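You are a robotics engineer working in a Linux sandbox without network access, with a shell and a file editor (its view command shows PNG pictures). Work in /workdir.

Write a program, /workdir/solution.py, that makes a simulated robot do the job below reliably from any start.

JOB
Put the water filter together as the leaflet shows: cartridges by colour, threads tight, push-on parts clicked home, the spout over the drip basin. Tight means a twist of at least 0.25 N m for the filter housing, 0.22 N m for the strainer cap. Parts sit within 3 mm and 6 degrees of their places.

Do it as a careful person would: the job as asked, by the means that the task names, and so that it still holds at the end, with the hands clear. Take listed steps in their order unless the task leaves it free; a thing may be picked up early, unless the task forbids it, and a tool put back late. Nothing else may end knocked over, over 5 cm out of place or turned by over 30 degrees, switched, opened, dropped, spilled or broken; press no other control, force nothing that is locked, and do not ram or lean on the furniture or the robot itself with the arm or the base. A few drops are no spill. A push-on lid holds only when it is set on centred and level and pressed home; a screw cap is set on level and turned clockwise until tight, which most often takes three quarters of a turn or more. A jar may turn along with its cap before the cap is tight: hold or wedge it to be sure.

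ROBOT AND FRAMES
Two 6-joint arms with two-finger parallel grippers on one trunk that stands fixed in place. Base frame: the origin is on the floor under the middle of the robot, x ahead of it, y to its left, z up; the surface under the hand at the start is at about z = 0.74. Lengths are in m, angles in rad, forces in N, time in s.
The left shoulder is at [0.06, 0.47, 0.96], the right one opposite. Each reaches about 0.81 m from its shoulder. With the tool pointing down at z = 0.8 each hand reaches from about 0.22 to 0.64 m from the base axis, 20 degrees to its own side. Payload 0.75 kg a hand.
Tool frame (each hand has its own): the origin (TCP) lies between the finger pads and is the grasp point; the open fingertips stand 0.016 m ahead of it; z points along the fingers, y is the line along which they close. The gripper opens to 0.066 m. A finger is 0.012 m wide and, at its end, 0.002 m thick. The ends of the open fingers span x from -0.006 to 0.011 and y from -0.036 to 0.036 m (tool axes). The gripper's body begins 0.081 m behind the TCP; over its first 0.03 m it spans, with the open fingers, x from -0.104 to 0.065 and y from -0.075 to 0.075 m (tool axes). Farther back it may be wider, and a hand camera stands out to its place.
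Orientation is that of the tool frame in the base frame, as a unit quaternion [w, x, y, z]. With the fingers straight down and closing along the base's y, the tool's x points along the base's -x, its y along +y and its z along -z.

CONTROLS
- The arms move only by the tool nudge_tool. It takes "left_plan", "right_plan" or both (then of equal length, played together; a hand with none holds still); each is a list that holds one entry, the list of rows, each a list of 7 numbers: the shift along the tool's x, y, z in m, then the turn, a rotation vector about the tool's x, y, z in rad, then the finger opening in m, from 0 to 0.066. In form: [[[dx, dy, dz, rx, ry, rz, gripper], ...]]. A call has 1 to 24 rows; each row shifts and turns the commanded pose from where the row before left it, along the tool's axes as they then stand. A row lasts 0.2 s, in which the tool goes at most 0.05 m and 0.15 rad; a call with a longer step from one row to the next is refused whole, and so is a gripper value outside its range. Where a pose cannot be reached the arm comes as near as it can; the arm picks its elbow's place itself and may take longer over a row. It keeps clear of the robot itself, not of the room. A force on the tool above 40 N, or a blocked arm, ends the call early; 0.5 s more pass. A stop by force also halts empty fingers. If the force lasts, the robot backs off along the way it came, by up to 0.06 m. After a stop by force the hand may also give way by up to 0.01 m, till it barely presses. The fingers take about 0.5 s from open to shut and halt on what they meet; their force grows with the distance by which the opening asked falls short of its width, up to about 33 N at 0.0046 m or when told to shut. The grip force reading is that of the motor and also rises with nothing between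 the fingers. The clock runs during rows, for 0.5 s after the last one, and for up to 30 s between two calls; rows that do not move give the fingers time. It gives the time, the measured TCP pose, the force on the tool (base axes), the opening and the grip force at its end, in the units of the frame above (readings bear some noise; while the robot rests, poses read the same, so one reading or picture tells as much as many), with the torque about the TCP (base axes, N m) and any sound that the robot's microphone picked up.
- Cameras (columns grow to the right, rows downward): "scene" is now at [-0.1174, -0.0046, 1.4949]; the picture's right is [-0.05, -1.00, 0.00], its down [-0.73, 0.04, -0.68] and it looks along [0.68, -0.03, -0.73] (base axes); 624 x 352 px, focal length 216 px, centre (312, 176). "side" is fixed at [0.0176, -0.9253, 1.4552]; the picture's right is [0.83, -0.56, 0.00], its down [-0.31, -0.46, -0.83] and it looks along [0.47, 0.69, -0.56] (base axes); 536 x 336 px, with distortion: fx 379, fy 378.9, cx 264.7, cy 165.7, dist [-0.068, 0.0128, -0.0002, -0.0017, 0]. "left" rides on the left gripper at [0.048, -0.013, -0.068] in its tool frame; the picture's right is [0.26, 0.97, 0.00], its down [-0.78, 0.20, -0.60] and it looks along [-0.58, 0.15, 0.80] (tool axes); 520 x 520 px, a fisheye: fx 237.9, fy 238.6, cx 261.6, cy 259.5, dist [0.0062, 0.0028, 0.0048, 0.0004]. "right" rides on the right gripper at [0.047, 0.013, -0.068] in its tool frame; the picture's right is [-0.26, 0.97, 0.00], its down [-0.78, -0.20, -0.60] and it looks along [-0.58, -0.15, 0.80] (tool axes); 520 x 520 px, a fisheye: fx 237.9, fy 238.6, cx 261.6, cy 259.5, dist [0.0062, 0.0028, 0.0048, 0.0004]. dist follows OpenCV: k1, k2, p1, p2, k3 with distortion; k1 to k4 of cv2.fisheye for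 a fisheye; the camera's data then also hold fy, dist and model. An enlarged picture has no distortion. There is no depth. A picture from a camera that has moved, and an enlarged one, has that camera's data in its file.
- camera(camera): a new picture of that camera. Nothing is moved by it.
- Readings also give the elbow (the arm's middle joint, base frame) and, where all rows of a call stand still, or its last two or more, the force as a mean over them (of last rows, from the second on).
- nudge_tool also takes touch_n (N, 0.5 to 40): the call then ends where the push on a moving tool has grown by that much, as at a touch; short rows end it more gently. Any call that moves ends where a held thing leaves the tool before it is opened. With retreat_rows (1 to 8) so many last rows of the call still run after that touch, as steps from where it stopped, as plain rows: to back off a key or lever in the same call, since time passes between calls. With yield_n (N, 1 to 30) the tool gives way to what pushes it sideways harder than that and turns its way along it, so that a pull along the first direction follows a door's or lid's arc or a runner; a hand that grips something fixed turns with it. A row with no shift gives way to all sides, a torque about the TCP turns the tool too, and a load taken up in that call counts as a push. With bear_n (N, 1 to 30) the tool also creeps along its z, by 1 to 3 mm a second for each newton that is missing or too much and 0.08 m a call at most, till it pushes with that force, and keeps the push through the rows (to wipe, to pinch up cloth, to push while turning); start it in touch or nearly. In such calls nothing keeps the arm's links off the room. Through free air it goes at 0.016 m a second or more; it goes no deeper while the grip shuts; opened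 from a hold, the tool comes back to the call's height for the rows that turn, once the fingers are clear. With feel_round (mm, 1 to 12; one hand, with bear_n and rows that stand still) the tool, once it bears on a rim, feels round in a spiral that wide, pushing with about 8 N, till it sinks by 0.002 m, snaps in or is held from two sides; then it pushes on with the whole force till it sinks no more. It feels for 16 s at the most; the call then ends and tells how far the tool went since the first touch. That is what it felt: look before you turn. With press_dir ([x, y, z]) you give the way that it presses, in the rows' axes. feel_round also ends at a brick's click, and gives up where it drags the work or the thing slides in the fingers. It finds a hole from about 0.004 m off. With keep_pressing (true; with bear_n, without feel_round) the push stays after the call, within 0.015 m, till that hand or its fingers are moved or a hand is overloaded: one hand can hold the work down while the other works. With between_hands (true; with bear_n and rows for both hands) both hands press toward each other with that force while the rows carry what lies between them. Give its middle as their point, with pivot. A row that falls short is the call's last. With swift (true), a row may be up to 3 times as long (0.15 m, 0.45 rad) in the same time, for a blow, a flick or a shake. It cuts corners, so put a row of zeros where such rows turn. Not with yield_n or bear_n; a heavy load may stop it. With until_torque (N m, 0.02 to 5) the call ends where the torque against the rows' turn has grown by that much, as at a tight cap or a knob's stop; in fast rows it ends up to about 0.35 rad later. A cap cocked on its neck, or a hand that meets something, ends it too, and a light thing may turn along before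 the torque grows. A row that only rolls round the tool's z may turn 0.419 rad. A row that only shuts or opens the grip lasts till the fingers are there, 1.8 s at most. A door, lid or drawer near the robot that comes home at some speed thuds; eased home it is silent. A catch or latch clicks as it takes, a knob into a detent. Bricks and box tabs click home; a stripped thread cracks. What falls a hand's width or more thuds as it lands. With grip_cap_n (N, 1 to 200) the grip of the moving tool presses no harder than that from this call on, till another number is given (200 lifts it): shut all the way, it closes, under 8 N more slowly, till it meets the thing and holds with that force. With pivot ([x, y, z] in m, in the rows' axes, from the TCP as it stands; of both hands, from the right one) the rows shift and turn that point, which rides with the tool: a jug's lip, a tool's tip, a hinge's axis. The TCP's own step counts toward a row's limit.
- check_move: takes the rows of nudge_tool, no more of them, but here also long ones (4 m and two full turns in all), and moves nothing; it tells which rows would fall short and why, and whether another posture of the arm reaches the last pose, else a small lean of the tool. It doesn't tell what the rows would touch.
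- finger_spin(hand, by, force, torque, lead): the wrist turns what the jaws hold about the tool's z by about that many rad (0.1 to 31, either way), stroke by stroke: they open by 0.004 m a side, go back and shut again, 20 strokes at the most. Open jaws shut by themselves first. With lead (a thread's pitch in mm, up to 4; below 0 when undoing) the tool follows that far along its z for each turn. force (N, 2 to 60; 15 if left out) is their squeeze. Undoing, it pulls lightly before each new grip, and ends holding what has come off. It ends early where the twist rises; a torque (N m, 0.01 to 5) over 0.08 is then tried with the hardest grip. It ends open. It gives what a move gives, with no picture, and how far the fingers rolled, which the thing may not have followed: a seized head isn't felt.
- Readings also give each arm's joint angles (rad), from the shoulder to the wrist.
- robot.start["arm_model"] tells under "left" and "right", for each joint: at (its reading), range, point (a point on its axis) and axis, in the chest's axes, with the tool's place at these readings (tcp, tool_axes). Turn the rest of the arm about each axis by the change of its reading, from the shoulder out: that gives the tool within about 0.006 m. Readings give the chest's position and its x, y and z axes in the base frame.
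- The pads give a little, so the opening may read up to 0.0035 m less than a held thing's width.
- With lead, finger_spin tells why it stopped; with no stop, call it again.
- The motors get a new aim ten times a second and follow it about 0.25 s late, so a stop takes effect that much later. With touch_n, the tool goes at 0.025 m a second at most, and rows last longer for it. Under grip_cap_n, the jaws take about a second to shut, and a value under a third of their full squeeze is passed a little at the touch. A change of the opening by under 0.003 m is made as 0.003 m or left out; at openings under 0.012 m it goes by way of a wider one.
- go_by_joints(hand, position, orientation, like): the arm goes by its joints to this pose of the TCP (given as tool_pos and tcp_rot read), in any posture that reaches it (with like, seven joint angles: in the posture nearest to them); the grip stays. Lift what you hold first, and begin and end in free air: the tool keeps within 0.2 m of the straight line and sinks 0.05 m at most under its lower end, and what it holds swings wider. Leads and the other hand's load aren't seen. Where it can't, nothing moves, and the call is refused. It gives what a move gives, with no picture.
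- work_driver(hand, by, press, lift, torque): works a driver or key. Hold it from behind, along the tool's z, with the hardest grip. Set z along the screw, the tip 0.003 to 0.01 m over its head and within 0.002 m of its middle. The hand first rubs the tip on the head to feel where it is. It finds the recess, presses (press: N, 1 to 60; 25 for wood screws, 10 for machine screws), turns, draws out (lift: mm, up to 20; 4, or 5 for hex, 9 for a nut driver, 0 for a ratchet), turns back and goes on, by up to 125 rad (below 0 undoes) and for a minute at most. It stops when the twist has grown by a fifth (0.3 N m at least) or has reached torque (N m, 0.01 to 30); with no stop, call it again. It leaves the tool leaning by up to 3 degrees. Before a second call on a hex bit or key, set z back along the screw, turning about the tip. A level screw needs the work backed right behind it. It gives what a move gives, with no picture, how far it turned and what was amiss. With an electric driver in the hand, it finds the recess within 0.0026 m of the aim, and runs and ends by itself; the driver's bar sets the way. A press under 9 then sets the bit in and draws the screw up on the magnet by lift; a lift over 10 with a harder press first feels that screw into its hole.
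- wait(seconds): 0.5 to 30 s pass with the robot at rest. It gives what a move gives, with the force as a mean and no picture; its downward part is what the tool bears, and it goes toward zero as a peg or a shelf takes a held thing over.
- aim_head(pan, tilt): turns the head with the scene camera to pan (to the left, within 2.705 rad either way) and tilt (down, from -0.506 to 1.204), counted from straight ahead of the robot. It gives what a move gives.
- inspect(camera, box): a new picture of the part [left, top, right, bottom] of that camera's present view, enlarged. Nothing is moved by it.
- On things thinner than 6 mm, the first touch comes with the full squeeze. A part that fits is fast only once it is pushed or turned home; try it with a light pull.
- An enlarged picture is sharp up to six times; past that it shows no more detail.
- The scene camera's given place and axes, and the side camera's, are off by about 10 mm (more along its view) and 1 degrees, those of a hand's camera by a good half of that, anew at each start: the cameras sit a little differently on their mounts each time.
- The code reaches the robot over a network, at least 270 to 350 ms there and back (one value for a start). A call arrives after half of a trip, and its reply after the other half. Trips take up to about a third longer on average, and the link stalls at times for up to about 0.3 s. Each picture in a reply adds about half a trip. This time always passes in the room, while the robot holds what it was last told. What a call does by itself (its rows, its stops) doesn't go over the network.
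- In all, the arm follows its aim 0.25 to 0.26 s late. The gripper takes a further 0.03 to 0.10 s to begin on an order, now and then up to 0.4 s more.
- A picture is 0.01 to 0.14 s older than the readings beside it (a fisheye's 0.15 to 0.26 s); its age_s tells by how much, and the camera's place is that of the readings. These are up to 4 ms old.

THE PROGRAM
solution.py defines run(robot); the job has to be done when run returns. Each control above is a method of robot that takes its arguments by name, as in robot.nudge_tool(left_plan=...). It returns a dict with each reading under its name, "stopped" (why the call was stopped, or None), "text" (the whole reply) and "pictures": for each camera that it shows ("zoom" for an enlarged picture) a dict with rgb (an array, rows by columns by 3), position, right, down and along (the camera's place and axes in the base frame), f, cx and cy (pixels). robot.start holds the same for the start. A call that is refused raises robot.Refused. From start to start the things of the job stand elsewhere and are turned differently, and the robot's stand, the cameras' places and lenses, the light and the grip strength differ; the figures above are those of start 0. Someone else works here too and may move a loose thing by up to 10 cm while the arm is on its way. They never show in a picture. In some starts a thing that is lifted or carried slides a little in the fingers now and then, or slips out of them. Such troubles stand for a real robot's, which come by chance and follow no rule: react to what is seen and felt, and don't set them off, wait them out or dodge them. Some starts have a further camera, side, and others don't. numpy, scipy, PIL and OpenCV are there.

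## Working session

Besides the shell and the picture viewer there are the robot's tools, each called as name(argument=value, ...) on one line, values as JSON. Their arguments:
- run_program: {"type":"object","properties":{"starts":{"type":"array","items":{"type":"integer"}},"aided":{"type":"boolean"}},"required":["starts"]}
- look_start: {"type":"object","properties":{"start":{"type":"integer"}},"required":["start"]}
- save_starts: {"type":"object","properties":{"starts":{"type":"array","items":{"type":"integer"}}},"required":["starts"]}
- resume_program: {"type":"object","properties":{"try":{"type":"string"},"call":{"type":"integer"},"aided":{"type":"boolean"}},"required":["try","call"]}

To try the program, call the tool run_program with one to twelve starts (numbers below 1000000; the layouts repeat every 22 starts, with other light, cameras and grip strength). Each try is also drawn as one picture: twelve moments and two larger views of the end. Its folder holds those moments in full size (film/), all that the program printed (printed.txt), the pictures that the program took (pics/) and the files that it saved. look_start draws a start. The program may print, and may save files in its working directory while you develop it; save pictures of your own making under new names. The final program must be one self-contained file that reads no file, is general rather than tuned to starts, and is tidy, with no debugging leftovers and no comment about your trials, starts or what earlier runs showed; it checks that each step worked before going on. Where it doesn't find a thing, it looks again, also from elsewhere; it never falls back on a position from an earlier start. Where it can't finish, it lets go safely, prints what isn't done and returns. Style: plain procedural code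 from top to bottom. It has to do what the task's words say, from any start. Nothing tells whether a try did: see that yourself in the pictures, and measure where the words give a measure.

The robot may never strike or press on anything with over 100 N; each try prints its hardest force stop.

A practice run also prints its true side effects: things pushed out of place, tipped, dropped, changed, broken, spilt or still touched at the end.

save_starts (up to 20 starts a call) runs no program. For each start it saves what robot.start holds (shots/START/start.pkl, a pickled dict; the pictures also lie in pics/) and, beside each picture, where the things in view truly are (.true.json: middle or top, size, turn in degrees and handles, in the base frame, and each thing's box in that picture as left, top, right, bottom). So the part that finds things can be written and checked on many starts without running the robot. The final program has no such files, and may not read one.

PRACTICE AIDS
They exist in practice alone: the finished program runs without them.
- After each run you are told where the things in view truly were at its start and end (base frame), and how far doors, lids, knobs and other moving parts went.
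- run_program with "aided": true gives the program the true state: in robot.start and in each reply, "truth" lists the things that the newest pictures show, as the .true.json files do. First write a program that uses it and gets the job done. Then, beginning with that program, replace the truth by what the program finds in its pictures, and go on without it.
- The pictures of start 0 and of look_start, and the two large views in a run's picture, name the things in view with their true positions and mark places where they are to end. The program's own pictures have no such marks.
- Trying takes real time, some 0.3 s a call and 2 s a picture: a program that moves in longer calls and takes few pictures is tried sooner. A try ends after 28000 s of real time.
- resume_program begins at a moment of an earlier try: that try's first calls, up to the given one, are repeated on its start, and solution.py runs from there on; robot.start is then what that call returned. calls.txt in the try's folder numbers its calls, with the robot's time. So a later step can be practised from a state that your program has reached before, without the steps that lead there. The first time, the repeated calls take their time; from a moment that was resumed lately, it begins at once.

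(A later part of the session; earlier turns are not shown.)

run_program(starts=[240,241,242,243,244,245,246,247,248,249], aided=false)

```text
start 240: the program ran to its end; ended at 1918 s after 889 calls; force stops 0; side effects: none; picture: runs/040_start240/film.png
truly, at the start (base frame, m): seal ring middle [0.555, -0.285, 0.759], turned -91.0 degrees; sediment cartridge middle [0.753, 0.267, 0.784], turned -55.0 degrees; seal ring middle [0.554, -0.363, 0.759], turned -91.0 degrees; carbon cartridge middle [0.714, 0.333, 0.784], turned -21.0 degrees; seal ring middle [0.553, -0.441, 0.759], turned -91.0 degrees; membrane cartridge middle [0.612, 0.199, 0.784], turned 169.0 degrees; gauze strainer middle [0.621, 0.301, 0.756], turned 41.0 degrees; drip basin middle [0.745, -0.452, 0.75], turned -160.0 degrees; drip grid middle [0.392, -0.381, 0.75], turned 131.0 degrees; filter housing middle [0.522, 0.279, 0.769], turned 79.0 degrees; filter housing middle [0.623, 0.474, 0.769], turned 26.0 degrees; filter housing middle [0.326, 0.171, 0.769], turned -101.0 degrees; strainer cap middle [0.412, 0.289, 0.754], turned -58.0 degrees; inlet elbow middle [0.375, 0.009, 0.75], turned 9.0 degrees; tap knob middle [0.323, -0.062, 0.751], turned -128.0 degrees; swan-neck spout middle [0.756, -0.325, 0.835], turned -27.0 degrees
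truly, at the end (base frame, m): seal ring middle [0.56, 0.033, 0.776], turned -11.0 degrees; sediment cartridge middle [0.559, 0.118, 0.833], turned -124.0 degrees; seal ring middle [0.562, -0.052, 0.776], turned -32.0 degrees; carbon cartridge middle [0.56, 0.032, 0.833], turned -52.0 degrees; seal ring middle [0.558, 0.117, 0.776], turned 18.0 degrees; membrane cartridge middle [0.561, -0.052, 0.833], turned 71.0 degrees; gauze strainer middle [0.473, 0.056, 0.79], turned 31.0 degrees; drip basin middle [0.493, -0.148, 0.784], turned -179.0 degrees; drip grid middle [0.493, -0.148, 0.795], turned 91.0 degrees; filter housing middle [0.558, 0.117, 0.843], turned 96.0 degrees; filter housing middle [0.561, -0.053, 0.843], turned -152.0 degrees; filter housing middle [0.559, 0.032, 0.843], turned 126.0 degrees; strainer cap middle [0.473, 0.056, 0.797], turned -26.0 degrees; inlet elbow middle [0.472, 0.141, 0.792], turned -88.0 degrees; tap knob middle [0.475, -0.054, 0.785], turned -107.0 degrees; swan-neck spout middle [0.54, -0.147, 0.855], turned -91.0 degrees

start 241: the program ran to its end; ended at 1946 s after 921 calls; force stops 1, the hardest at 40 N; side effects: none; picture: runs/040_start241/film.png
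truly, at the start (base frame, m): seal ring middle [0.475, -0.277, 0.759], turned -90.0 degrees; sediment cartridge middle [0.406, 0.288, 0.784], turned 165.0 degrees; seal ring middle [0.475, -0.355, 0.759], turned -90.0 degrees; carbon cartridge middle [0.521, 0.377, 0.784], turned -89.0 degrees; seal ring middle [0.475, -0.433, 0.759], turned -90.0 degrees; membrane cartridge middle [0.479, 0.268, 0.784], turned 46.0 degrees; gauze strainer middle [0.718, 0.268, 0.756], turned -97.0 degrees; drip basin middle [0.576, -0.345, 0.75], turned -69.0 degrees; drip grid middle [0.511, -0.531, 0.75], turned -178.0 degrees; filter housing middle [0.602, 0.267, 0.769], turned -7.0 degrees; filter housing middle [0.575, 0.46, 0.769], turned -167.0 degrees; filter housing middle [0.336, 0.355, 0.769], turned -92.0 degrees; strainer cap middle [0.325, -0.061, 0.754], turned 117.0 degrees; inlet elbow middle [0.773, 0.407, 0.75], turned -164.0 degrees; tap knob middle [0.393, -0.4, 0.751], turned 95.0 degrees; swan-neck spout middle [0.681, -0.365, 0.835], turned -17.0 degrees
truly, at the end (base frame, m): seal ring middle [0.569, 0.032, 0.776], turned 3.0 degrees; sediment cartridge middle [0.571, 0.117, 0.833], turned 113.0 degrees; seal ring middle [0.566, -0.053, 0.776], turned -18.0 degrees; carbon cartridge middle [0.568, 0.032, 0.833], turned -149.0 degrees; seal ring middle [0.569, 0.116, 0.776], turned -69.0 degrees; membrane cartridge middle [0.565, -0.053, 0.833], turned -55.0 degrees; gauze strainer middle [0.483, 0.059, 0.79], turned -100.0 degrees; drip basin middle [0.493, -0.145, 0.784], turned -92.0 degrees; drip grid middle [0.493, -0.145, 0.795], turned 179.0 degrees; filter housing middle [0.565, -0.053, 0.843], turned -127.0 degrees; filter housing middle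 [0.571, 0.117, 0.843], turned -177.0 degrees; filter housing middle [0.568, 0.032, 0.843], turned 151.0 degrees; strainer cap middle [0.483, 0.06, 0.797], turned 123.0 degrees; inlet elbow middle [0.485, 0.145, 0.792], turned -89.0 degrees; tap knob middle [0.479, -0.05, 0.785], turned 63.0 degrees; swan-neck spout middle [0.54, -0.148, 0.855], turned -91.0 degrees

start 242: the program ran to its end; ended at 2338 s after 1101 calls; force stops 0; side effects: none; picture: runs/040_start242/film.png
truly, at the start (base frame, m): seal ring middle [0.36, -0.266, 0.759], turned -89.0 degrees; sediment cartridge middle [0.466, 0.286, 0.784], turned -164.0 degrees; seal ring middle [0.362, -0.344, 0.759], turned -89.0 degrees; carbon cartridge middle [0.547, 0.435, 0.784], turned -25.0 degrees; seal ring middle [0.363, -0.422, 0.759], turned -89.0 degrees; membrane cartridge middle [0.427, 0.216, 0.784], turned 93.0 degrees; gauze strainer middle [0.359, -0.028, 0.756], turned 110.0 degrees; drip basin middle [0.522, -0.328, 0.75], turned 51.0 degrees; drip grid middle [0.55, -0.577, 0.75], turned -49.0 degrees; filter housing middle [0.668, 0.228, 0.769], turned 2.0 degrees; filter housing middle [0.801, 0.436, 0.769], turned 69.0 degrees; filter housing middle [0.375, 0.097, 0.769], turned -141.0 degrees; strainer cap middle [0.384, 0.298, 0.754], turned 160.0 degrees; inlet elbow middle [0.557, 0.224, 0.75], turned -24.0 degrees; tap knob middle [0.69, -0.135, 0.751], turned 136.0 degrees; swan-neck spout middle [0.672, -0.402, 0.835], turned -2.0 degrees
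truly, at the end (base frame, m): seal ring middle [0.566, -0.016, 0.776], turned -18.0 degrees; sediment cartridge middle [0.567, 0.069, 0.833], turned -145.0 degrees; seal ring middle [0.567, 0.068, 0.776], turned -23.0 degrees; carbon cartridge middle [0.566, -0.017, 0.833], turned 54.0 degrees; seal ring middle [0.563, -0.101, 0.776], turned -11.0 degrees; membrane cartridge middle [0.564, -0.101, 0.833], turned 52.0 degrees; gauze strainer middle [0.48, 0.01, 0.79], turned 119.0 degrees; drip basin middle [0.494, -0.195, 0.784], turned -1.0 degrees; drip grid middle [0.494, -0.195, 0.795], turned -91.0 degrees; filter housing middle [0.566, 0.069, 0.843], turned 123.0 degrees; filter housing middle [0.564, -0.101, 0.843], turned -178.0 degrees; filter housing middle [0.565, -0.016, 0.843], turned -47.0 degrees; strainer cap middle [0.48, 0.01, 0.797], turned -166.0 degrees; inlet elbow middle [0.481, 0.095, 0.792], turned -89.0 degrees; tap knob middle [0.478, -0.1, 0.785], turned 172.0 degrees; swan-neck spout middle [0.541, -0.197, 0.855], turned -89.0 degrees

start 243: the program ran to its end; ended at 2251 s after 1025 calls; force stops 0; side effects: none; picture: runs/040_start243/film.png
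truly, at the start (base frame, m): seal ring middle [0.459, -0.308, 0.759], turned -89.0 degrees; sediment cartridge middle [0.624, 0.27, 0.784], turned 176.0 degrees; seal ring middle [0.46, -0.386, 0.759], turned -89.0 degrees; carbon cartridge middle [0.519, 0.363, 0.784], turned 113.0 degrees; seal ring middle [0.461, -0.464, 0.759], turned -89.0 degrees; membrane cartridge middle [0.549, 0.167, 0.784], turned -169.0 degrees; gauze strainer middle [0.558, 0.26, 0.756], turned 71.0 degrees; drip basin middle [0.588, -0.352, 0.75], turned -87.0 degrees; drip grid middle [0.267, -0.248, 0.75], turned 167.0 degrees; filter housing middle [0.282, 0.119, 0.769], turned 99.0 degrees; filter housing middle [0.714, 0.446, 0.769], turned -141.0 degrees; filter housing middle [0.271, 0.303, 0.769], turned -76.0 degrees; strainer cap middle [0.309, -0.012, 0.754], turned -65.0 degrees; inlet elbow middle [0.677, 0.178, 0.75], turned 99.0 degrees; tap knob middle [0.57, -0.464, 0.751], turned 28.0 degrees; swan-neck spout middle [0.705, -0.397, 0.835], turned -15.0 degrees
truly, at the end (base frame, m): seal ring middle [0.565, -0.02, 0.776], turned -16.0 degrees; sediment cartridge middle [0.566, 0.064, 0.833], turned 155.0 degrees; seal ring middle [0.564, -0.106, 0.776], turned -19.0 degrees; carbon cartridge middle [0.564, -0.021, 0.833], turned 141.0 degrees; seal ring middle [0.567, 0.064, 0.776], turned -7.0 degrees; membrane cartridge middle [0.563, -0.105, 0.833], turned -94.0 degrees; gauze strainer middle [0.479, 0.006, 0.79], turned 70.0 degrees; drip basin middle [0.492, -0.2, 0.784], turned -91.0 degrees; drip grid middle [0.492, -0.199, 0.795], turned 179.0 degrees; filter housing middle [0.563, -0.106, 0.843], turned 179.0 degrees; filter housing middle [0.565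, -0.021, 0.843], turned 122.0 degrees; filter housing middle [0.566, 0.064, 0.843], turned 124.0 degrees; strainer cap middle [0.479, 0.006, 0.797], turned -38.0 degrees; inlet elbow middle [0.481, 0.091, 0.792], turned -91.0 degrees; tap knob middle [0.477, -0.104, 0.785], turned 76.0 degrees; swan-neck spout middle [0.539, -0.201, 0.855], turned -91.0 degrees

start 244: the program ran to its end; ended at 2773 s after 1457 calls; force stops 0; side effects: none; picture: runs/040_start244/film.png
truly, at the start (base frame, m): seal ring middle [0.466, -0.36, 0.759], turned -83.0 degrees; sediment cartridge middle [0.461, 0.169, 0.784], turned -165.0 degrees; seal ring middle [0.475, -0.438, 0.759], turned -83.0 degrees; carbon cartridge middle [0.615, 0.352, 0.784], turned -97.0 degrees; seal ring middle [0.484, -0.515, 0.759], turned -83.0 degrees; membrane cartridge middle [0.625, 0.15, 0.784], turned -110.0 degrees; gauze strainer middle [0.471, 0.23, 0.756], turned -125.0 degrees; drip basin middle [0.601, -0.4, 0.75], turned -106.0 degrees; drip grid middle [0.48, -0.678, 0.75], turned 153.0 degrees; filter housing middle [0.751, 0.396, 0.769], turned 178.0 degrees; filter housing middle [0.299, 0.174, 0.769], turned -35.0 degrees; filter housing middle [0.727, 0.275, 0.769], turned -53.0 degrees; strainer cap middle [0.39, 0.044, 0.754], turned 128.0 degrees; inlet elbow middle [0.719, 0.178, 0.75], turned 98.0 degrees; tap knob middle [0.32, -0.372, 0.751], turned 108.0 degrees; swan-neck spout middle [0.698, -0.408, 0.835], turned -2.0 degrees
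truly, at the end (base frame, m): seal ring middle [0.561, -0.068, 0.776], turned -12.0 degrees; sediment cartridge middle [0.56, 0.015, 0.833], turned -125.0 degrees; seal ring middle [0.56, -0.154, 0.776], turned -61.0 degrees; carbon cartridge middle [0.559, -0.068, 0.833], turned 152.0 degrees; seal ring middle [0.56, 0.015, 0.776], turned -73.0 degrees; membrane cartridge middle [0.56, -0.154, 0.833], turned -179.0 degrees; gauze strainer middle [0.474, -0.045, 0.79], turned 173.0 degrees; drip basin middle [0.601, -0.4, 0.75], turned -106.0 degrees; drip grid middle [0.48, -0.678, 0.75], turned 153.0 degrees; filter housing middle [0.56, 0.016, 0.843], turned 165.0 degrees; filter housing middle [0.56, -0.069, 0.843], turned 158.0 degrees; filter housing middle [0.56, -0.154, 0.843], turned -144.0 degrees; strainer cap middle [0.474, -0.044, 0.797], turned 132.0 degrees; inlet elbow middle [0.473, 0.041, 0.792], turned -83.0 degrees; tap knob middle [0.474, -0.154, 0.785], turned 48.0 degrees; swan-neck spout middle [0.698, -0.408, 0.835], turned -2.0 degrees
Not done: elbow, basin, grid, spout

start 245: the program ran to its end; ended at 2276 s after 1018 calls; force stops 0; side effects: none; picture: runs/040_start245/film.png
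truly, at the start (base frame, m): seal ring middle [0.411, -0.27, 0.759], turned -76.0 degrees; sediment cartridge middle [0.55, 0.274, 0.784], turned 157.0 degrees; seal ring middle [0.43, -0.346, 0.759], turned -76.0 degrees; carbon cartridge middle [0.625, 0.35, 0.784], turned -113.0 degrees; seal ring middle [0.448, -0.422, 0.759], turned -76.0 degrees; membrane cartridge middle [0.439, 0.263, 0.784], turned -28.0 degrees; gauze strainer middle [0.516, 0.335, 0.756], turned -102.0 degrees; drip basin middle [0.593, -0.346, 0.75], turned -97.0 degrees; drip grid middle [0.592, -0.249, 0.75], turned -71.0 degrees; filter housing middle [0.334, 0.231, 0.769], turned -104.0 degrees; filter housing middle [0.489, 0.454, 0.769], turned -82.0 degrees; filter housing middle [0.396, 0.402, 0.769], turned -107.0 degrees; strainer cap middle [0.389, -0.059, 0.754], turned 96.0 degrees; inlet elbow middle [0.685, 0.413, 0.75], turned -56.0 degrees; tap knob middle [0.734, -0.447, 0.751], turned 155.0 degrees; swan-neck spout middle [0.689, -0.336, 0.835], turned 9.0 degrees
truly, at the end (base frame, m): seal ring middle [0.563, 0.028, 0.776], turned -6.0 degrees; sediment cartridge middle [0.565, 0.114, 0.833], turned 147.0 degrees; seal ring middle [0.563, -0.057, 0.776], turned -15.0 degrees; carbon cartridge middle [0.565, 0.029, 0.833], turned -130.0 degrees; seal ring middle [0.565, 0.112, 0.776], turned -2.0 degrees; membrane cartridge middle [0.564, -0.056, 0.833], turned 30.0 degrees; gauze strainer middle [0.477, 0.054, 0.79], turned -119.0 degrees; drip basin middle [0.494, -0.151, 0.784], turned -180.0 degrees; drip grid middle [0.495, -0.151, 0.795], turned -90.0 degrees; filter housing middle [0.564, 0.028, 0.843], turned 144.0 degrees; filter housing middle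 [0.564, 0.113, 0.843], turned 117.0 degrees; filter housing middle [0.564, -0.057, 0.843], turned 142.0 degrees; strainer cap middle [0.478, 0.054, 0.797], turned 102.0 degrees; inlet elbow middle [0.478, 0.139, 0.792], turned -86.0 degrees; tap knob middle [0.478, -0.056, 0.785], turned -166.0 degrees; swan-neck spout middle [0.542, -0.152, 0.855], turned -90.0 degrees

start 246: the program ran to its end; ended at 2003 s after 945 calls; force stops 0; side effects: none; picture: runs/040_start246/film.png
truly, at the start (base frame, m): seal ring middle [0.439, -0.321, 0.759], turned -82.0 degrees; sediment cartridge middle [0.57, 0.278, 0.784], turned -72.0 degrees; seal ring middle [0.45, -0.398, 0.759], turned -82.0 degrees; carbon cartridge middle [0.52, 0.416, 0.784], turned -36.0 degrees; seal ring middle [0.46, -0.475, 0.759], turned -82.0 degrees; membrane cartridge middle [0.505, 0.322, 0.784], turned 68.0 degrees; gauze strainer middle [0.476, 0.48, 0.756], turned 62.0 degrees; drip basin middle [0.56, -0.3, 0.75], turned -73.0 degrees; drip grid middle [0.621, -0.47, 0.75], turned 43.0 degrees; filter housing middle [0.366, 0.008, 0.769], turned 18.0 degrees; filter housing middle [0.723, 0.356, 0.769], turned -72.0 degrees; filter housing middle [0.293, 0.096, 0.769], turned 157.0 degrees; strainer cap middle [0.323, 0.301, 0.754], turned 135.0 degrees; inlet elbow middle [0.583, 0.212, 0.75], turned 50.0 degrees; tap knob middle [0.308, -0.177, 0.751], turned -136.0 degrees; swan-neck spout middle [0.759, -0.325, 0.835], turned -24.0 degrees
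truly, at the end (base frame, m): seal ring middle [0.557, 0.036, 0.776], turned -5.0 degrees; sediment cartridge middle [0.554, 0.121, 0.833], turned -71.0 degrees; seal ring middle [0.559, -0.049, 0.776], turned -14.0 degrees; carbon cartridge middle [0.556, 0.036, 0.833], turned -102.0 degrees; seal ring middle [0.553, 0.119, 0.776], turned 4.0 degrees; membrane cartridge middle [0.559, -0.049, 0.833], turned -31.0 degrees; gauze strainer middle [0.469, 0.057, 0.79], turned -18.0 degrees; drip basin middle [0.492, -0.146, 0.784], turned -88.0 degrees; drip grid middle [0.493, -0.145, 0.795], turned 2.0 degrees; filter housing middle [0.556, 0.036, 0.843], turned 133.0 degrees; filter housing middle [0.558, -0.049, 0.843], turned 171.0 degrees; filter housing middle [0.553, 0.121, 0.843], turned -163.0 degrees; strainer cap middle [0.469, 0.058, 0.797], turned 54.0 degrees; inlet elbow middle [0.466, 0.143, 0.792], turned -89.0 degrees; tap knob middle [0.472, -0.052, 0.785], turned -81.0 degrees; swan-neck spout middle [0.539, -0.145, 0.855], turned -89.0 degrees

start 247: the program ran to its end; ended at 171 s after 67 calls; force stops 0; side effects: none; picture: runs/040_start247/film.png
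truly, at the start (base frame, m): seal ring middle [0.484, -0.216, 0.759], turned -91.0 degrees; sediment cartridge middle [0.527, 0.419, 0.784], turned -171.0 degrees; seal ring middle [0.483, -0.294, 0.759], turned -91.0 degrees; carbon cartridge middle [0.443, 0.507, 0.784], turned -8.0 degrees; seal ring middle [0.482, -0.372, 0.759], turned -91.0 degrees; membrane cartridge middle [0.448, 0.289, 0.784], turned 113.0 degrees; gauze strainer middle [0.304, 0.447, 0.756], turned 135.0 degrees; drip basin middle [0.582, -0.228, 0.75], turned -68.0 degrees; drip grid middle [0.711, -0.419, 0.75], turned 13.0 degrees; filter housing middle [0.762, 0.335, 0.769], turned -169.0 degrees; filter housing middle [0.34, 0.313, 0.769], turned -85.0 degrees; filter housing middle [0.628, 0.387, 0.769], turned -117.0 degrees; strainer cap middle [0.353, 0.105, 0.754], turned 105.0 degrees; inlet elbow middle [0.75, 0.524, 0.75], turned 130.0 degrees; tap knob middle [0.372, -0.177, 0.751], turned -134.0 degrees; swan-neck spout middle [0.676, -0.296, 0.835], turned 0.0 degrees
truly, at the end (base frame, m): seal ring middle [0.484, -0.216, 0.759], turned -91.0 degrees; sediment cartridge middle [0.527, 0.419, 0.784], turned -171.0 degrees; seal ring middle [0.483, -0.294, 0.759], turned -91.0 degrees; carbon cartridge middle [0.443, 0.507, 0.784], turned -8.0 degrees; seal ring middle [0.482, -0.372, 0.759], turned -91.0 degrees; membrane cartridge middle [0.448, 0.289, 0.784], turned 113.0 degrees; gauze strainer middle [0.304, 0.447, 0.756], turned 135.0 degrees; drip basin middle [0.582, -0.228, 0.75], turned -68.0 degrees; drip grid middle [0.711, -0.419, 0.75], turned 13.0 degrees; filter housing middle [0.762, 0.335, 0.769], turned -169.0 degrees; filter housing middle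 [0.34, 0.313, 0.769], turned -85.0 degrees; filter housing middle [0.628, 0.387, 0.769], turned -117.0 degrees; strainer cap middle [0.353, 0.105, 0.754], turned 105.0 degrees; inlet elbow middle [0.75, 0.524, 0.75], turned 130.0 degrees; tap knob middle [0.372, -0.177, 0.751], turned -134.0 degrees; swan-neck spout middle [0.676, -0.296, 0.835], turned 0.0 degrees
Not done: ring, ring, ring, sediment, carbon, membrane, housing, housing, housing, gauze, cap, knob, elbow, basin, grid, spout

start 248: the program ran to its end; ended at 2123 s after 965 calls; force stops 0; side effects: none; picture: runs/040_start248/film.png
truly, at the start (base frame, m): seal ring middle [0.473, -0.275, 0.759], turned -91.0 degrees; sediment cartridge middle [0.549, 0.289, 0.784], turned 108.0 degrees; seal ring middle [0.471, -0.353, 0.759], turned -91.0 degrees; carbon cartridge middle [0.532, 0.364, 0.784], turned -103.0 degrees; seal ring middle [0.47, -0.431, 0.759], turned -91.0 degrees; membrane cartridge middle [0.629, 0.214, 0.784], turned 50.0 degrees; gauze strainer middle [0.606, 0.365, 0.756], turned 164.0 degrees; drip basin middle [0.57, -0.332, 0.75], turned 144.0 degrees; drip grid middle [0.294, -0.163, 0.75], turned -165.0 degrees; filter housing middle [0.42, 0.311, 0.769], turned -92.0 degrees; filter housing middle [0.785, 0.453, 0.769], turned 114.0 degrees; filter housing middle [0.528, 0.509, 0.769], turned -114.0 degrees; strainer cap middle [0.39, 0.05, 0.754], turned 36.0 degrees; inlet elbow middle [0.646, 0.308, 0.75], turned -107.0 degrees; tap knob middle [0.305, -0.301, 0.751], turned 117.0 degrees; swan-neck spout middle [0.677, -0.288, 0.835], turned -2.0 degrees
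truly, at the end (base frame, m): seal ring middle [0.564, 0.034, 0.776], turned -9.0 degrees; sediment cartridge middle [0.565, 0.119, 0.833], turned 109.0 degrees; seal ring middle [0.562, -0.052, 0.776], turned -19.0 degrees; carbon cartridge middle [0.564, 0.034, 0.833], turned -93.0 degrees; seal ring middle [0.565, 0.118, 0.776], turned 62.0 degrees; membrane cartridge middle [0.563, -0.051, 0.833], turned -40.0 degrees; gauze strainer middle [0.478, 0.059, 0.79], turned 143.0 degrees; drip basin middle [0.492, -0.145, 0.784], turned 89.0 degrees; drip grid middle [0.493, -0.145, 0.795], turned 89.0 degrees; filter housing middle [0.563, 0.034, 0.843], turned 125.0 degrees; filter housing middle [0.562, -0.051, 0.843], turned 168.0 degrees; filter housing middle [0.564, 0.119, 0.843], turned 125.0 degrees; strainer cap middle [0.478, 0.06, 0.797], turned 53.0 degrees; inlet elbow middle [0.478, 0.145, 0.792], turned -89.0 degrees; tap knob middle [0.476, -0.05, 0.785], turned -154.0 degrees; swan-neck spout middle [0.54, -0.146, 0.855], turned -90.0 degrees

start 249: the program ran to its end; ended at 2006 s after 913 calls; force stops 0; side effects: none; picture: runs/040_start249/film.png
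truly, at the start (base frame, m): seal ring middle [0.386, -0.294, 0.759], turned -89.0 degrees; sediment cartridge middle [0.469, 0.223, 0.784], turned -74.0 degrees; seal ring middle [0.387, -0.372, 0.759], turned -89.0 degrees; carbon cartridge middle [0.699, 0.254, 0.784], turned -79.0 degrees; seal ring middle [0.388, -0.45, 0.759], turned -89.0 degrees; membrane cartridge middle [0.546, 0.261, 0.784], turned 44.0 degrees; gauze strainer middle [0.328, -0.025, 0.756], turned 50.0 degrees; drip basin middle [0.576, -0.295, 0.75], turned -107.0 degrees; drip grid middle [0.662, -0.544, 0.75], turned 174.0 degrees; filter housing middle [0.389, 0.465, 0.769], turned -169.0 degrees; filter housing middle [0.772, 0.29, 0.769], turned 95.0 degrees; filter housing middle [0.362, 0.27, 0.769], turned 90.0 degrees; strainer cap middle [0.445, 0.373, 0.754], turned -103.0 degrees; inlet elbow middle [0.663, 0.379, 0.75], turned 157.0 degrees; tap knob middle [0.519, -0.386, 0.751], turned 87.0 degrees; swan-neck spout middle [0.68, -0.324, 0.835], turned -12.0 degrees
truly, at the end (base frame, m): seal ring middle [0.56, 0.031, 0.776], turned -5.0 degrees; sediment cartridge middle [0.558, 0.117, 0.833], turned -94.0 degrees; seal ring middle [0.56, -0.053, 0.776], turned -18.0 degrees; carbon cartridge middle [0.559, 0.032, 0.833], turned -88.0 degrees; seal ring middle [0.56, 0.116, 0.776], turned 4.0 degrees; membrane cartridge middle [0.559, -0.053, 0.833], turned -54.0 degrees; gauze strainer middle [0.473, 0.056, 0.79], turned 70.0 degrees; drip basin middle [0.492, -0.149, 0.784], turned -180.0 degrees; drip grid middle [0.492, -0.148, 0.795], turned -180.0 degrees; filter housing middle [0.559, 0.117, 0.843], turned -141.0 degrees; filter housing middle [0.56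, -0.053, 0.843], turned -87.0 degrees; filter housing middle [0.56, 0.032, 0.843], turned 140.0 degrees; strainer cap middle [0.473, 0.056, 0.797], turned 175.0 degrees; inlet elbow middle [0.473, 0.141, 0.792], turned -90.0 degrees; tap knob middle [0.474, -0.054, 0.785], turned 138.0 degrees; swan-neck spout middle [0.539, -0.148, 0.855], turned -90.0 degrees
```

```bash
cd /workdir && cat runs/040_start247/calls.txt | cut -c1-170 | tail -70; ls runs/040_start247/pics | wc -l
```

```text
1 3.4 s nudge_tool
2 4.5 s go_by_joints
3 9.8 s nudge_tool
4 11.0 s go_by_joints
5 12.6 s aim_head
6 13.0 s camera
7 14.5 s inspect
8 15.3 s inspect
9 15.9 s inspect
10 16.7 s inspect
11 17.3 s inspect
12 17.9 s inspect
13 18.5 s inspect
14 54.5 s nudge_tool
15 54.9 s camera
16 58.0 s nudge_tool
17 58.4 s camera
18 61.0 s nudge_tool
19 61.3 s camera
20 64.8 s nudge_tool
21 65.2 s camera
22 68.7 s nudge_tool
23 69.1 s camera
24 71.7 s nudge_tool
25 72.1 s camera
26 76.4 s nudge_tool
27 76.9 s camera
28 81.7 s nudge_tool
29 82.1 s camera
30 92.2 s nudge_tool
31 93.3 s go_by_joints
32 99.1 s nudge_tool
33 100.4 s nudge_tool
34 100.9 s camera
35 104.2 s nudge_tool
36 104.8 s camera
37 107.3 s nudge_tool
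38 107.8 s camera
39 111.5 s nudge_tool
40 112.0 s camera
41 115.6 s nudge_tool
42 116.0 s camera
43 118.5 s nudge_tool
44 118.9 s camera
45 123.2 s nudge_tool
46 123.8 s camera
47 128.5 s nudge_tool
48 128.8 s camera
49 133.2 s nudge_tool
50 133.6 s camera
51 136.9 s nudge_tool
52 137.3 s camera
53 139.8 s nudge_tool
54 140.3 s camera
55 143.9 s nudge_tool
56 144.2 s camera
57 147.8 s nudge_tool
58 148.3 s camera
59 150.9 s nudge_tool
60 151.4 s camera
61 155.7 s nudge_tool
62 156.2 s camera
63 160.9 s nudge_tool
64 161.3 s camera
65 168.8 s nudge_tool
66 169.9 s nudge_tool
67 171.0 s go_by_joints
72
```

```bash
cd /workdir && cat src/h_survey.py
```

```text
# ---------------------------------------------------------------- getting to know the room and the arms

BASE_MIDDLE = np.array([-0.035, -0.04, 0])


def scene_view(picture):
    view = make_view(picture)
    view["T"] = ROOM["scene_error"] @ view["T"]
    return view


def scene_closely(robot, point, focal=900):
    """An enlarged picture from the head's camera round a point."""
    lens = ROOM["scene_lens"]
    size = np.array(lens["usable"].shape[::-1])
    half = size * lens["f"][0] / focal / 2
    middle = np.clip(project(lens, point), half, size - half)
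    return scene_view(robot.inspect(camera="scene", box=np.append(middle - half, middle + half).tolist())["pictures"]["zoom"])


def find_base(robot):
    """Finds the base and, since it stands level on the table, sets the head's camera right by it."""
    robot.aim_head(pan=0, tilt=0.87)
    ROOM["scene_error"] = np.eye(4)
    lens = ROOM["scene_lens"] = classify(balanced(scene_view(robot.camera(camera="scene")["pictures"]["scene"])))
    ways = [pose(PLATE_TOP * UP, rot_z(yaw * DEG)) for yaw in range(-20, 21, 5)]
    for _, T in search(lens, BASE, ways, grid_of(np.arange(0.33, 0.79, 0.008), np.arange(-0.31, 0.31, 0.008)))[:6]:
        view = scene_closely(robot, apply(T, BASE_MIDDLE), 1000)
        motion, share, _, _ = fit([view], moved(T, BASE), TABLE, apply(T, BASE_MIDDLE), free_motions(0.012, 0.025), 32, 4)
        if share > 0.5:
            seen, eye = motion @ T, view["T"][:3, 3]
            ray = turn_onto(seen[:3, 2], UP) @ (seen[:3, 3] - eye)
            ROOM["base"] = pose(eye + ray * (PLATE_TOP - eye[2]) / ray[2], levelled(seen)[:3, :3])
            ROOM["home"], ROOM["scene_error"] = ROOM["base"], ROOM["base"] @ inv(seen)
            lens["T"] = ROOM["scene_error"] @ lens["T"]
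            return True
    return False


def hide_dark(view):
    """Leaves the broad dark patches of a picture, which are the robot's own, out of use."""
    dark = cv2.morphologyEx(np.uint8(view["image"].max(2) < 55), cv2.MORPH_OPEN, np.ones((19, 19), np.uint8))
    return dict(view, usable=view["usable"] * (1 - cv2.dilate(dark, np.ones((13, 13), np.uint8))))


def learn_mount(hand, views):
    """Finds how the camera sits on the hand from where it shows the fingertips."""
    arm = ARMS[hand]
    merged = dict(views[0], T=arm["told_mount"], image=np.mean([view["image"] for view in views], 0))
    backdrop = [box(3, 3, 0.3, 0.4, "white")]
    guesses = [pose(0.005 * merged["T"][:3, :3] @ shift) for shift in itertools.product((-2, -1, 0, 1, 2), (-2, -1, 0, 1, 2), (-1, 1))]
    fits = [(fit([merged], moved(T, fingertips(arm["gap"])), backdrop, np.zeros(3), 0.006 * np.eye(6)[:3], 20), T) for T in guesses]
    (motion, share, _, _), T = max(fits, key=lambda result: result[0][1])
    arm["mount"] = inv(motion @ T) @ arm["told_mount"]
    return share


def sight_base(hand, view, doubt):
    """Finds the base in a picture from a hand and keeps the camera's place by it, to learn the arm's faults from."""
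    arm = ARMS[hand]
    camera = true_pose(hand, view["angles"]) @ mount(hand)
    view = dict(view, T=camera)
    others = TABLE + moved(true_pose(hand, view["angles"]), fingers(arm["gap"]))
    freedom = free_motions(0.002 + 0.2 * doubt, doubt)
    ticks = [0] if doubt < 0.03 else [-0.06, 0, 0.06]
    guesses = [turned_about(camera[:3, 3], turn(camera[:3, :3] @ [a, b, 0])) for a in ticks for b in ticks]
    fits = [(fit([view], moved(T @ ROOM["base"], BASE), others, camera[:3, 3], freedom, 24, 4), T) for T in guesses]
    (motion, share, count, information), T = max(fits, key=lambda result: result[0][1] * result[0][2] ** 0.5)
    if share < 0.55 or count < 120:
        return False
    spread = freedom.T @ np.linalg.inv(information + 0.01 * np.eye(6)) @ freedom * 4 + free_motions(0.001, 0.0035) ** 2
    arm["sightings"].append((view["angles"], inv(motion @ T) @ camera, np.linalg.inv(np.linalg.cholesky(spread))))
    learn_faults(hand)
    return True


def learn_arm(robot, hand):
    """Looks at the base from several postures, to learn how the hand and its camera really stand."""
    middle, views = apply(ROOM["base"], BASE_MIDDLE), []
    for swing, lean, roll in ((0, 5, 0), (-35, 20, 0), (-25, 42, 20), (0, 38, 0), (25, 42, -20), (35, 20, 0), (0, 15, 45), (0, 15, -45)):
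        azimuth = heading(middle - shoulder(hand)) + swing * DEG
        place = middle + rot_z(azimuth) @ [-0.075 - 0.0008 * lean, 0, 0.18]
        angles = within_reach(hand, pose(place, leaning(azimuth, lean * DEG) @ rot_z(roll * DEG)))
        follow(robot, hand, joint_line(hand, ARMS[hand]["angles"], angles), rest=2)
        views.append(look(robot, hand))
    if learn_mount(hand, views) < 0.4:
        return False
    for _ in range(2):
        views = [view for view in views if not sight_base(hand, hide_dark(view), 0.05 if len(ARMS[hand]["sightings"]) < 2 else 0.015)]
    return len(ARMS[hand]["sightings"]) >= 4


# ---------------------------------------------------------------- finding the parts

PLAIN, CONVINCING = 0.75, 0.45
SEARCH_ORDER = [*FIXTURES, "ring", "spout", "sediment", "membrane", "housing", "carbon", "basin", "grid", "knob", "cap", "elbow", "gauze"]


def mosaic(tiles):
    """One view made of enlarged pictures from one camera."""
    centre = np.max([tile["c"] for tile in tiles], 0)
    size = np.max([centre - tile["c"] + tile["usable"].shape[::-1] for tile in tiles], 0).astype(int)
    whole = dict(tiles[0], c=centre, image=np.zeros((size[1], size[0], 3), np.float32), usable=np.zeros(size[::-1], np.uint8))
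    for tile in map(balanced, tiles):
        shift = np.column_stack([np.eye(2), centre - tile["c"]])
        inside = cv2.warpAffine(tile["usable"], shift, size, flags=cv2.INTER_NEAREST) > 0
        whole["image"][inside], whole["usable"][inside] = cv2.warpAffine(tile["image"], shift, size)[inside], 1
    return whole


def view_table(robot):
    """The whole table, enlarged, as the head's camera sees it with both arms out of the way."""
    for hand in ARMS:
        park(robot, hand)
    lens = ROOM["scene_lens"]
    size = np.array(lens["usable"].shape[::-1]) * lens["f"][0] / 950
    corners = project(lens, [(0.22, 0, TABLE_TOP), (0.56, -0.06, TABLE_TOP), (0.88, 0, TABLE_TOP + 0.1)])
    middle = np.array([corners[1, 0], corners[::2, 1].mean()])
    middles = [middle + 0.98 * size * [column, row] for column in (-1, 0, 1) for row in (-0.5, 0.5)]
    return classify(mosaic([scene_view(robot.inspect(camera="scene", box=[*(m - size / 2), *(m + size / 2)])["pictures"]["zoom"])
                            for m in middles]))


def worth_a_look(part, places, within):
    """Which places lie within a distance of where a part last was, hold no other part like it and have not twice turned out empty."""
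    def distance(T):
        return np.linalg.norm(places[..., :2] - T[:2, 3], axis=-1)

    twins = [other["T"] for other in ROOM["parts"] if other["kind"] == part["kind"] and other["T"] is not None and other is not part]
    return ((distance(pose() if part["last"] is None else part["last"]) < within) & (sum(distance(T) < 0.03 for T in twins) == 0)
            & (sum(distance(T) < 0.015 for T in part["missed"]) < 2))


def places_to_search(view, part, others, within):
    """The free places on the table, the base's plate or a stand at which a view shows something that may be the part."""
    step = dict(ring=0.0025, leaflet=0.01).get(part["kind"], 0.004)
    places = grid_of(np.arange(0.18, 0.9, step), np.arange(-0.72, 0.66, step) + ROOM["home"][1, 3])
    places = places[worth_a_look(part, places, within)]
    stands = [shape_of(stand)[0] for stand in map(stand_of, STAND) if stand is not None and part["kind"] not in FIXTURES]
    for slab in moved(ROOM["base"], BASE[:1]) + stands:
        top = slab["T"][2, 3] + slab["half"][2]
        places[distance_to([slab], places + (top - 0.001) * UP) < 0, 2] = top - TABLE_TOP
    points = places + (TABLE_TOP + 0.012) * UP
    shown = in_view(view, points) if len(points) else []
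    if part["kind"] == "ring" or not any(shown):
        return places[shown]
    busy = cv2.dilate(np.uint8(view["fits"][..., CLASSES.index("table")] < 0.3), np.ones((9, 9), np.uint8))
    shown &= sample(busy, project(view, points)[:, None], cv2.INTER_NEAREST)[:, 0] > 0
    return places[shown][distance_to(others, points[shown]) > 0.005]


def seats_near(part, T, within):
    """The part's seat if it lies within a distance of T; for a ring, any neck that does."""
    seats = [pose([*neck, part["seat"][2, 3]]) for neck in NECKS] if part["kind"] == "ring" else [part["seat"]]
    return [seat for seat in seats if np.linalg.norm((ROOM["base"] @ seat - T)[:2, 3]) < within]


def likely_poses(part, within):
    """Where to look for a part first: where it last was, on its stand and, if it was lost near a seat, on that or hanging on it."""
    kind, last, stand = part["kind"], part["last"], stand_of(part["kind"])
    likely = [] if stand is None else [stand["T"] @ T for T in ON_STAND[kind]]
    if last is not None:
        likely.append(last)
        for seat in seats_near(part, last, 0.1 if kind == "ring" else 0.06) if "seat" in part else ():
            place = (ROOM["base"] @ seat)[:3, 3]
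            likely += [pose(place + share * part["sink"] * UP, levelled(last)[:3, :3]) for share in (0, 0.5, 1)]
            likely += [shifted(T, place + off * unit(T[:3, 2] * [1, 1, 0]) - (TABLE_TOP + 0.002) * UP)
                       for T in ways_to_lean(kind) for off in (0.005, 0.013) if kind == "ring"]
    return [T for T in likely if worth_a_look(part, T[:3, 3], within)]


def find_part(view, part, others, within=2.0):
    """Looks for a part in a view: where it is likely to be, then all round. Returns how convincing that is, and the pose."""
    kind, last, tilt = part["kind"], part["last"], 0.01 if part["level"] else 0.1
    solids = SHAPES[kind]
    if kind == "board":
        rings = ON_STAND["ring"] if last is None else [inv(last) @ whereabouts(ring) for ring in ROOM["parts"] if rests_on(part, ring)]
        solids = solids + [solid for T in rings for solid in moved(T, SHAPES["ring"])]
    found = [(0.0, None)] + [verify(view, solids, T, others, tilt) for T in likely_poses(part, within)]
    near = np.arange(-0.024, 0.025, 0.003)
    if last is not None and not part["missed"] and max(score for score, _ in found) < PLAIN:
        found.append(spot(view, solids, [shifted(last, -last[:3, 3] * [1, 1, 0])], grid_of(*last[:2, 3, None] + near), others, tilt))
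    for lying in (True, False) if kind in ("housing", "elbow") else (False, True):
        if max(score for score, _ in found) < (CONVINCING if kind == "spout" else PLAIN):
            found.append(spot(view, solids, ways_to_rest(kind, lying), places_to_search(view, part, others, within), others, tilt))
    if not part["level"] and max(score for score, _ in found) < CONVINCING:
        found.append(spot(view, solids, ways_to_lean(kind), places_to_search(view, part, others, min(within, 0.2)), others, tilt))
    return max(found, key=lambda option: option[0])


def find_parts(view, parts, hidden=()):
    """Looks for these parts, the plainest first, and once more for those that the others may have been hiding."""
    for needed in (PLAIN, CONVINCING):
        for part in sorted(parts, key=lambda part: SEARCH_ORDER.index(part["kind"])):
            if part["T"] is None:
                score, T = find_part(view, part, TABLE + surroundings() + list(hidden))
                if score > (CONVINCING if part["kind"] in (*FIXTURES, "spout") else needed):
                    part.update(T=T, last=T)


def shift_base(T):
    """Notes that the base, with all that is on it, has slid to about T."""
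    level = pose([*T[:2, 3], PLATE_TOP], rot_z(heading(T[:3, 0])))
    for part in ROOM["parts"]:
        if part["on"]:
            part["T"] = level @ inv(ROOM["base"]) @ part["T"]
    ROOM["base"] = level


def seek_base(view, others, within):
    """Looks for the base, with what is on it, round where it was. Returns its pose, None if the view doesn't show it."""
    load = [solid for part in ROOM["parts"] if part["on"] for solid in moved(inv(ROOM["base"]), shape_of(part))]
    ticks = np.arange(-within, within, 0.005)
    ways = [pose(PLATE_TOP * UP, rot_z(yaw * DEG) @ ROOM["base"][:3, :3]) for yaw in range(-15, 16, 3)]
    score, T = spot(view, BASE + load, ways, grid_of(*ROOM["base"][:2, 3, None] + ticks), others)
    return T if score > CONVINCING else None


def survey(robot):
    """Looks over the table for all loose things. One that is hidden now is taken to be where it was."""
    view = view_table(robot)
    base = seek_base(view, TABLE, 0.13)
    if base is not None and np.linalg.norm((base - ROOM["base"])[:3, 3]) > 0.004:
        shift_base(base)
    loose = [part for part in ROOM["parts"] if not part["on"]]
    before = [part["T"] for part in loose]
    for part, T in zip(loose, before):
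        if T is not None and verify(view, SHAPES[part["kind"]], T, TABLE + surroundings(part))[0] < CONVINCING:
            part.update(T=None, last=T, level=part["kind"] in FIXTURES)
    find_parts(view, loose)
    for part, T in zip(loose, before):
        if part["T"] is None and T is not None:
            part.update(T=T, level=True)


def find_again(robot, part):
    """Looks for a part that is not where it was: with the head's camera, then with the hands' from over the table."""
    survey(robot)
    spots = [(x, y) for x in (0.42, 0.62) for y in (-0.45, -0.15, 0.15, 0.42)] + [(0.76, y) for y in (-0.4, -0.1, 0.15, 0.4)]
    last = ROOM["base"] if part["last"] is None else part["last"]
    for x, y in sorted(spots, key=lambda at: np.linalg.norm(last[:2, 3] - at)):
        if part["T"] is not None:
            break
        hand = "left" if y > 0 else "right"
        azimuth = heading([x, y, 0] - shoulder(hand))
        ARMS[hand]["opening"] = WIDE_OPEN
        travel(robot, hand, within_reach(hand, pose([x, y, 1.02] - 0.13 * rot_z(azimuth)[:, 0], leaning(azimuth, 0))))
        view = classify(balanced(look(robot, hand)))
        find_parts(view, [part], moved(view["tool"], fingers(WIDE_OPEN)))
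    return part["T"] is not None
```

View /workdir/runs/040_start247/film.png

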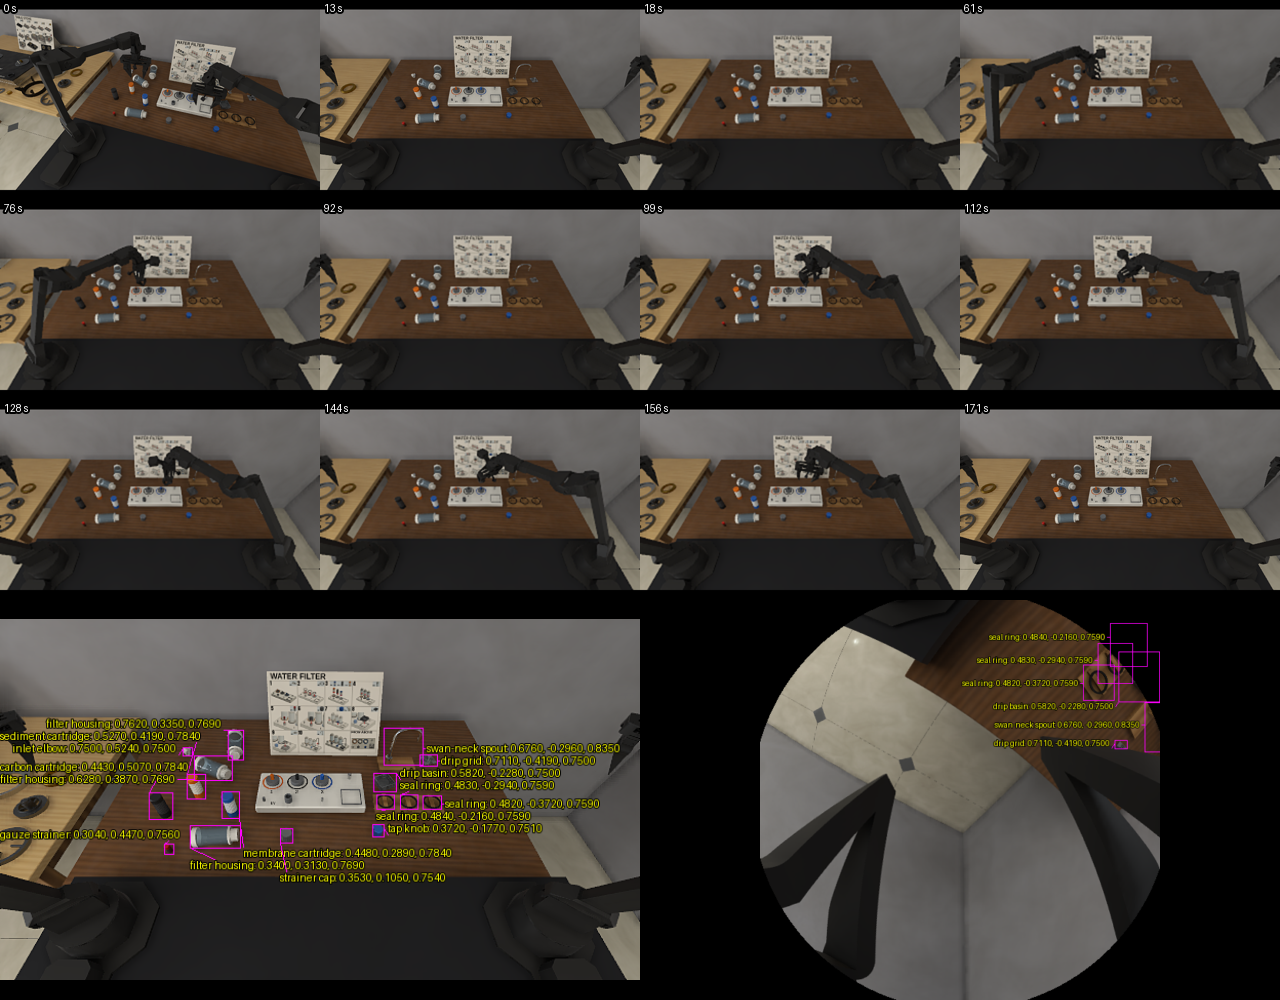

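```bash
cd /workdir && cat tools/pics.py | head -40; python3 tools/pics.py 390 4 040_247:34,36,38,40,42,44,46,48; ls runs/040_start247 runs/040_start247/pics | head -30; ls exp tools
```

```text
import sys,glob,cv2,numpy as np
sys.path.insert(0,'/workdir/tools'); from picmap import pic_of
# pics.py size cols run_start:call ...
S=int(sys.argv[1]); ims=[]
for a in sys.argv[3:]:
    r,ns=a.split(':')
    for n in ns.split(','):
        f=pic_of(r,n); im=cv2.imread(f)
        if im.shape[0]==im.shape[1]: im=im[::-1,::-1]
        im=cv2.convertScaleAbs(cv2.resize(im,None,fx=S/max(im.shape),fy=S/max(im.shape),interpolation=cv2.INTER_AREA),alpha=1.3); cv2.putText(im,'%s:%s'%(r,n),(3,14),0,0.45,(0,255,255),1,cv2.LINE_AA); ims.append(im)
c=int(sys.argv[2]); W=np.zeros((S*((len(ims)+c-1)//c),S*c,3),np.uint8)
for k,i in enumerate(ims): W[k//c*S:k//c*S+i.shape[0],k%c*S:k%c*S+i.shape[1]]=i
cv2.imwrite('/workdir/view/a.png',W)
runs/040_start247:
calls.txt
film
film.png
pics
printed.txt
solution.py

runs/040_start247/pics:
000_left.json
000_left.png
000_right.json
000_right.png
000_scene.json
000_scene.png
000_side.json
000_side.png
007_scene.json
007_scene.png
008_zoom.json
008_zoom.png
009_zoom.json
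009_zoom.png
010_zoom.json
010_zoom.png
011_zoom.json
011_zoom.png
012_zoom.json
012_zoom.png
013_zoom.json
exp:
devlog.py
e1.py
e2.py
e3.py
e4.py
e5.py
e6.py
e7.py
hung.py
lib0.py
resume.py
sol_027.py
survey.py
trace.py

tools:
armerr.py
armfit.py
basefit.py
basefit2.py
bases.py
build.py
bundle.py
calls.py
cam.py
colours.py
creepfit.py
dev.py
ed.py
ends.py
fake.py
fartest.py
findtest.py
fingerfit.py
fr.py
gridcase.py
gridview.py
gripfits.py
gripset.py
griptest.py
handgrid.py
held.py
hungtest.py
hungtest2.py
hungtest3.py
lagfit.py
lg.sh
memtest.py
mkresume.sh
mont.py
moves.py
odd.py
partfit.py
picmap.py
pics.py
plantest.py
plot.py
quant.py
refine.py
refine1.py
refine2.py
refine3.py
seatcheck.py
seattest.py
seq.py
seq2.py
showcase.py
showfit.py
spoutfit.py
spoutfit2.py
spoutlying.py
spoutplan.py
spouttest.py
stiff.py
strokes.py
stubfit.py
topview.py
track.py
truegeo.py
truthparts.py
truthtab.py
```

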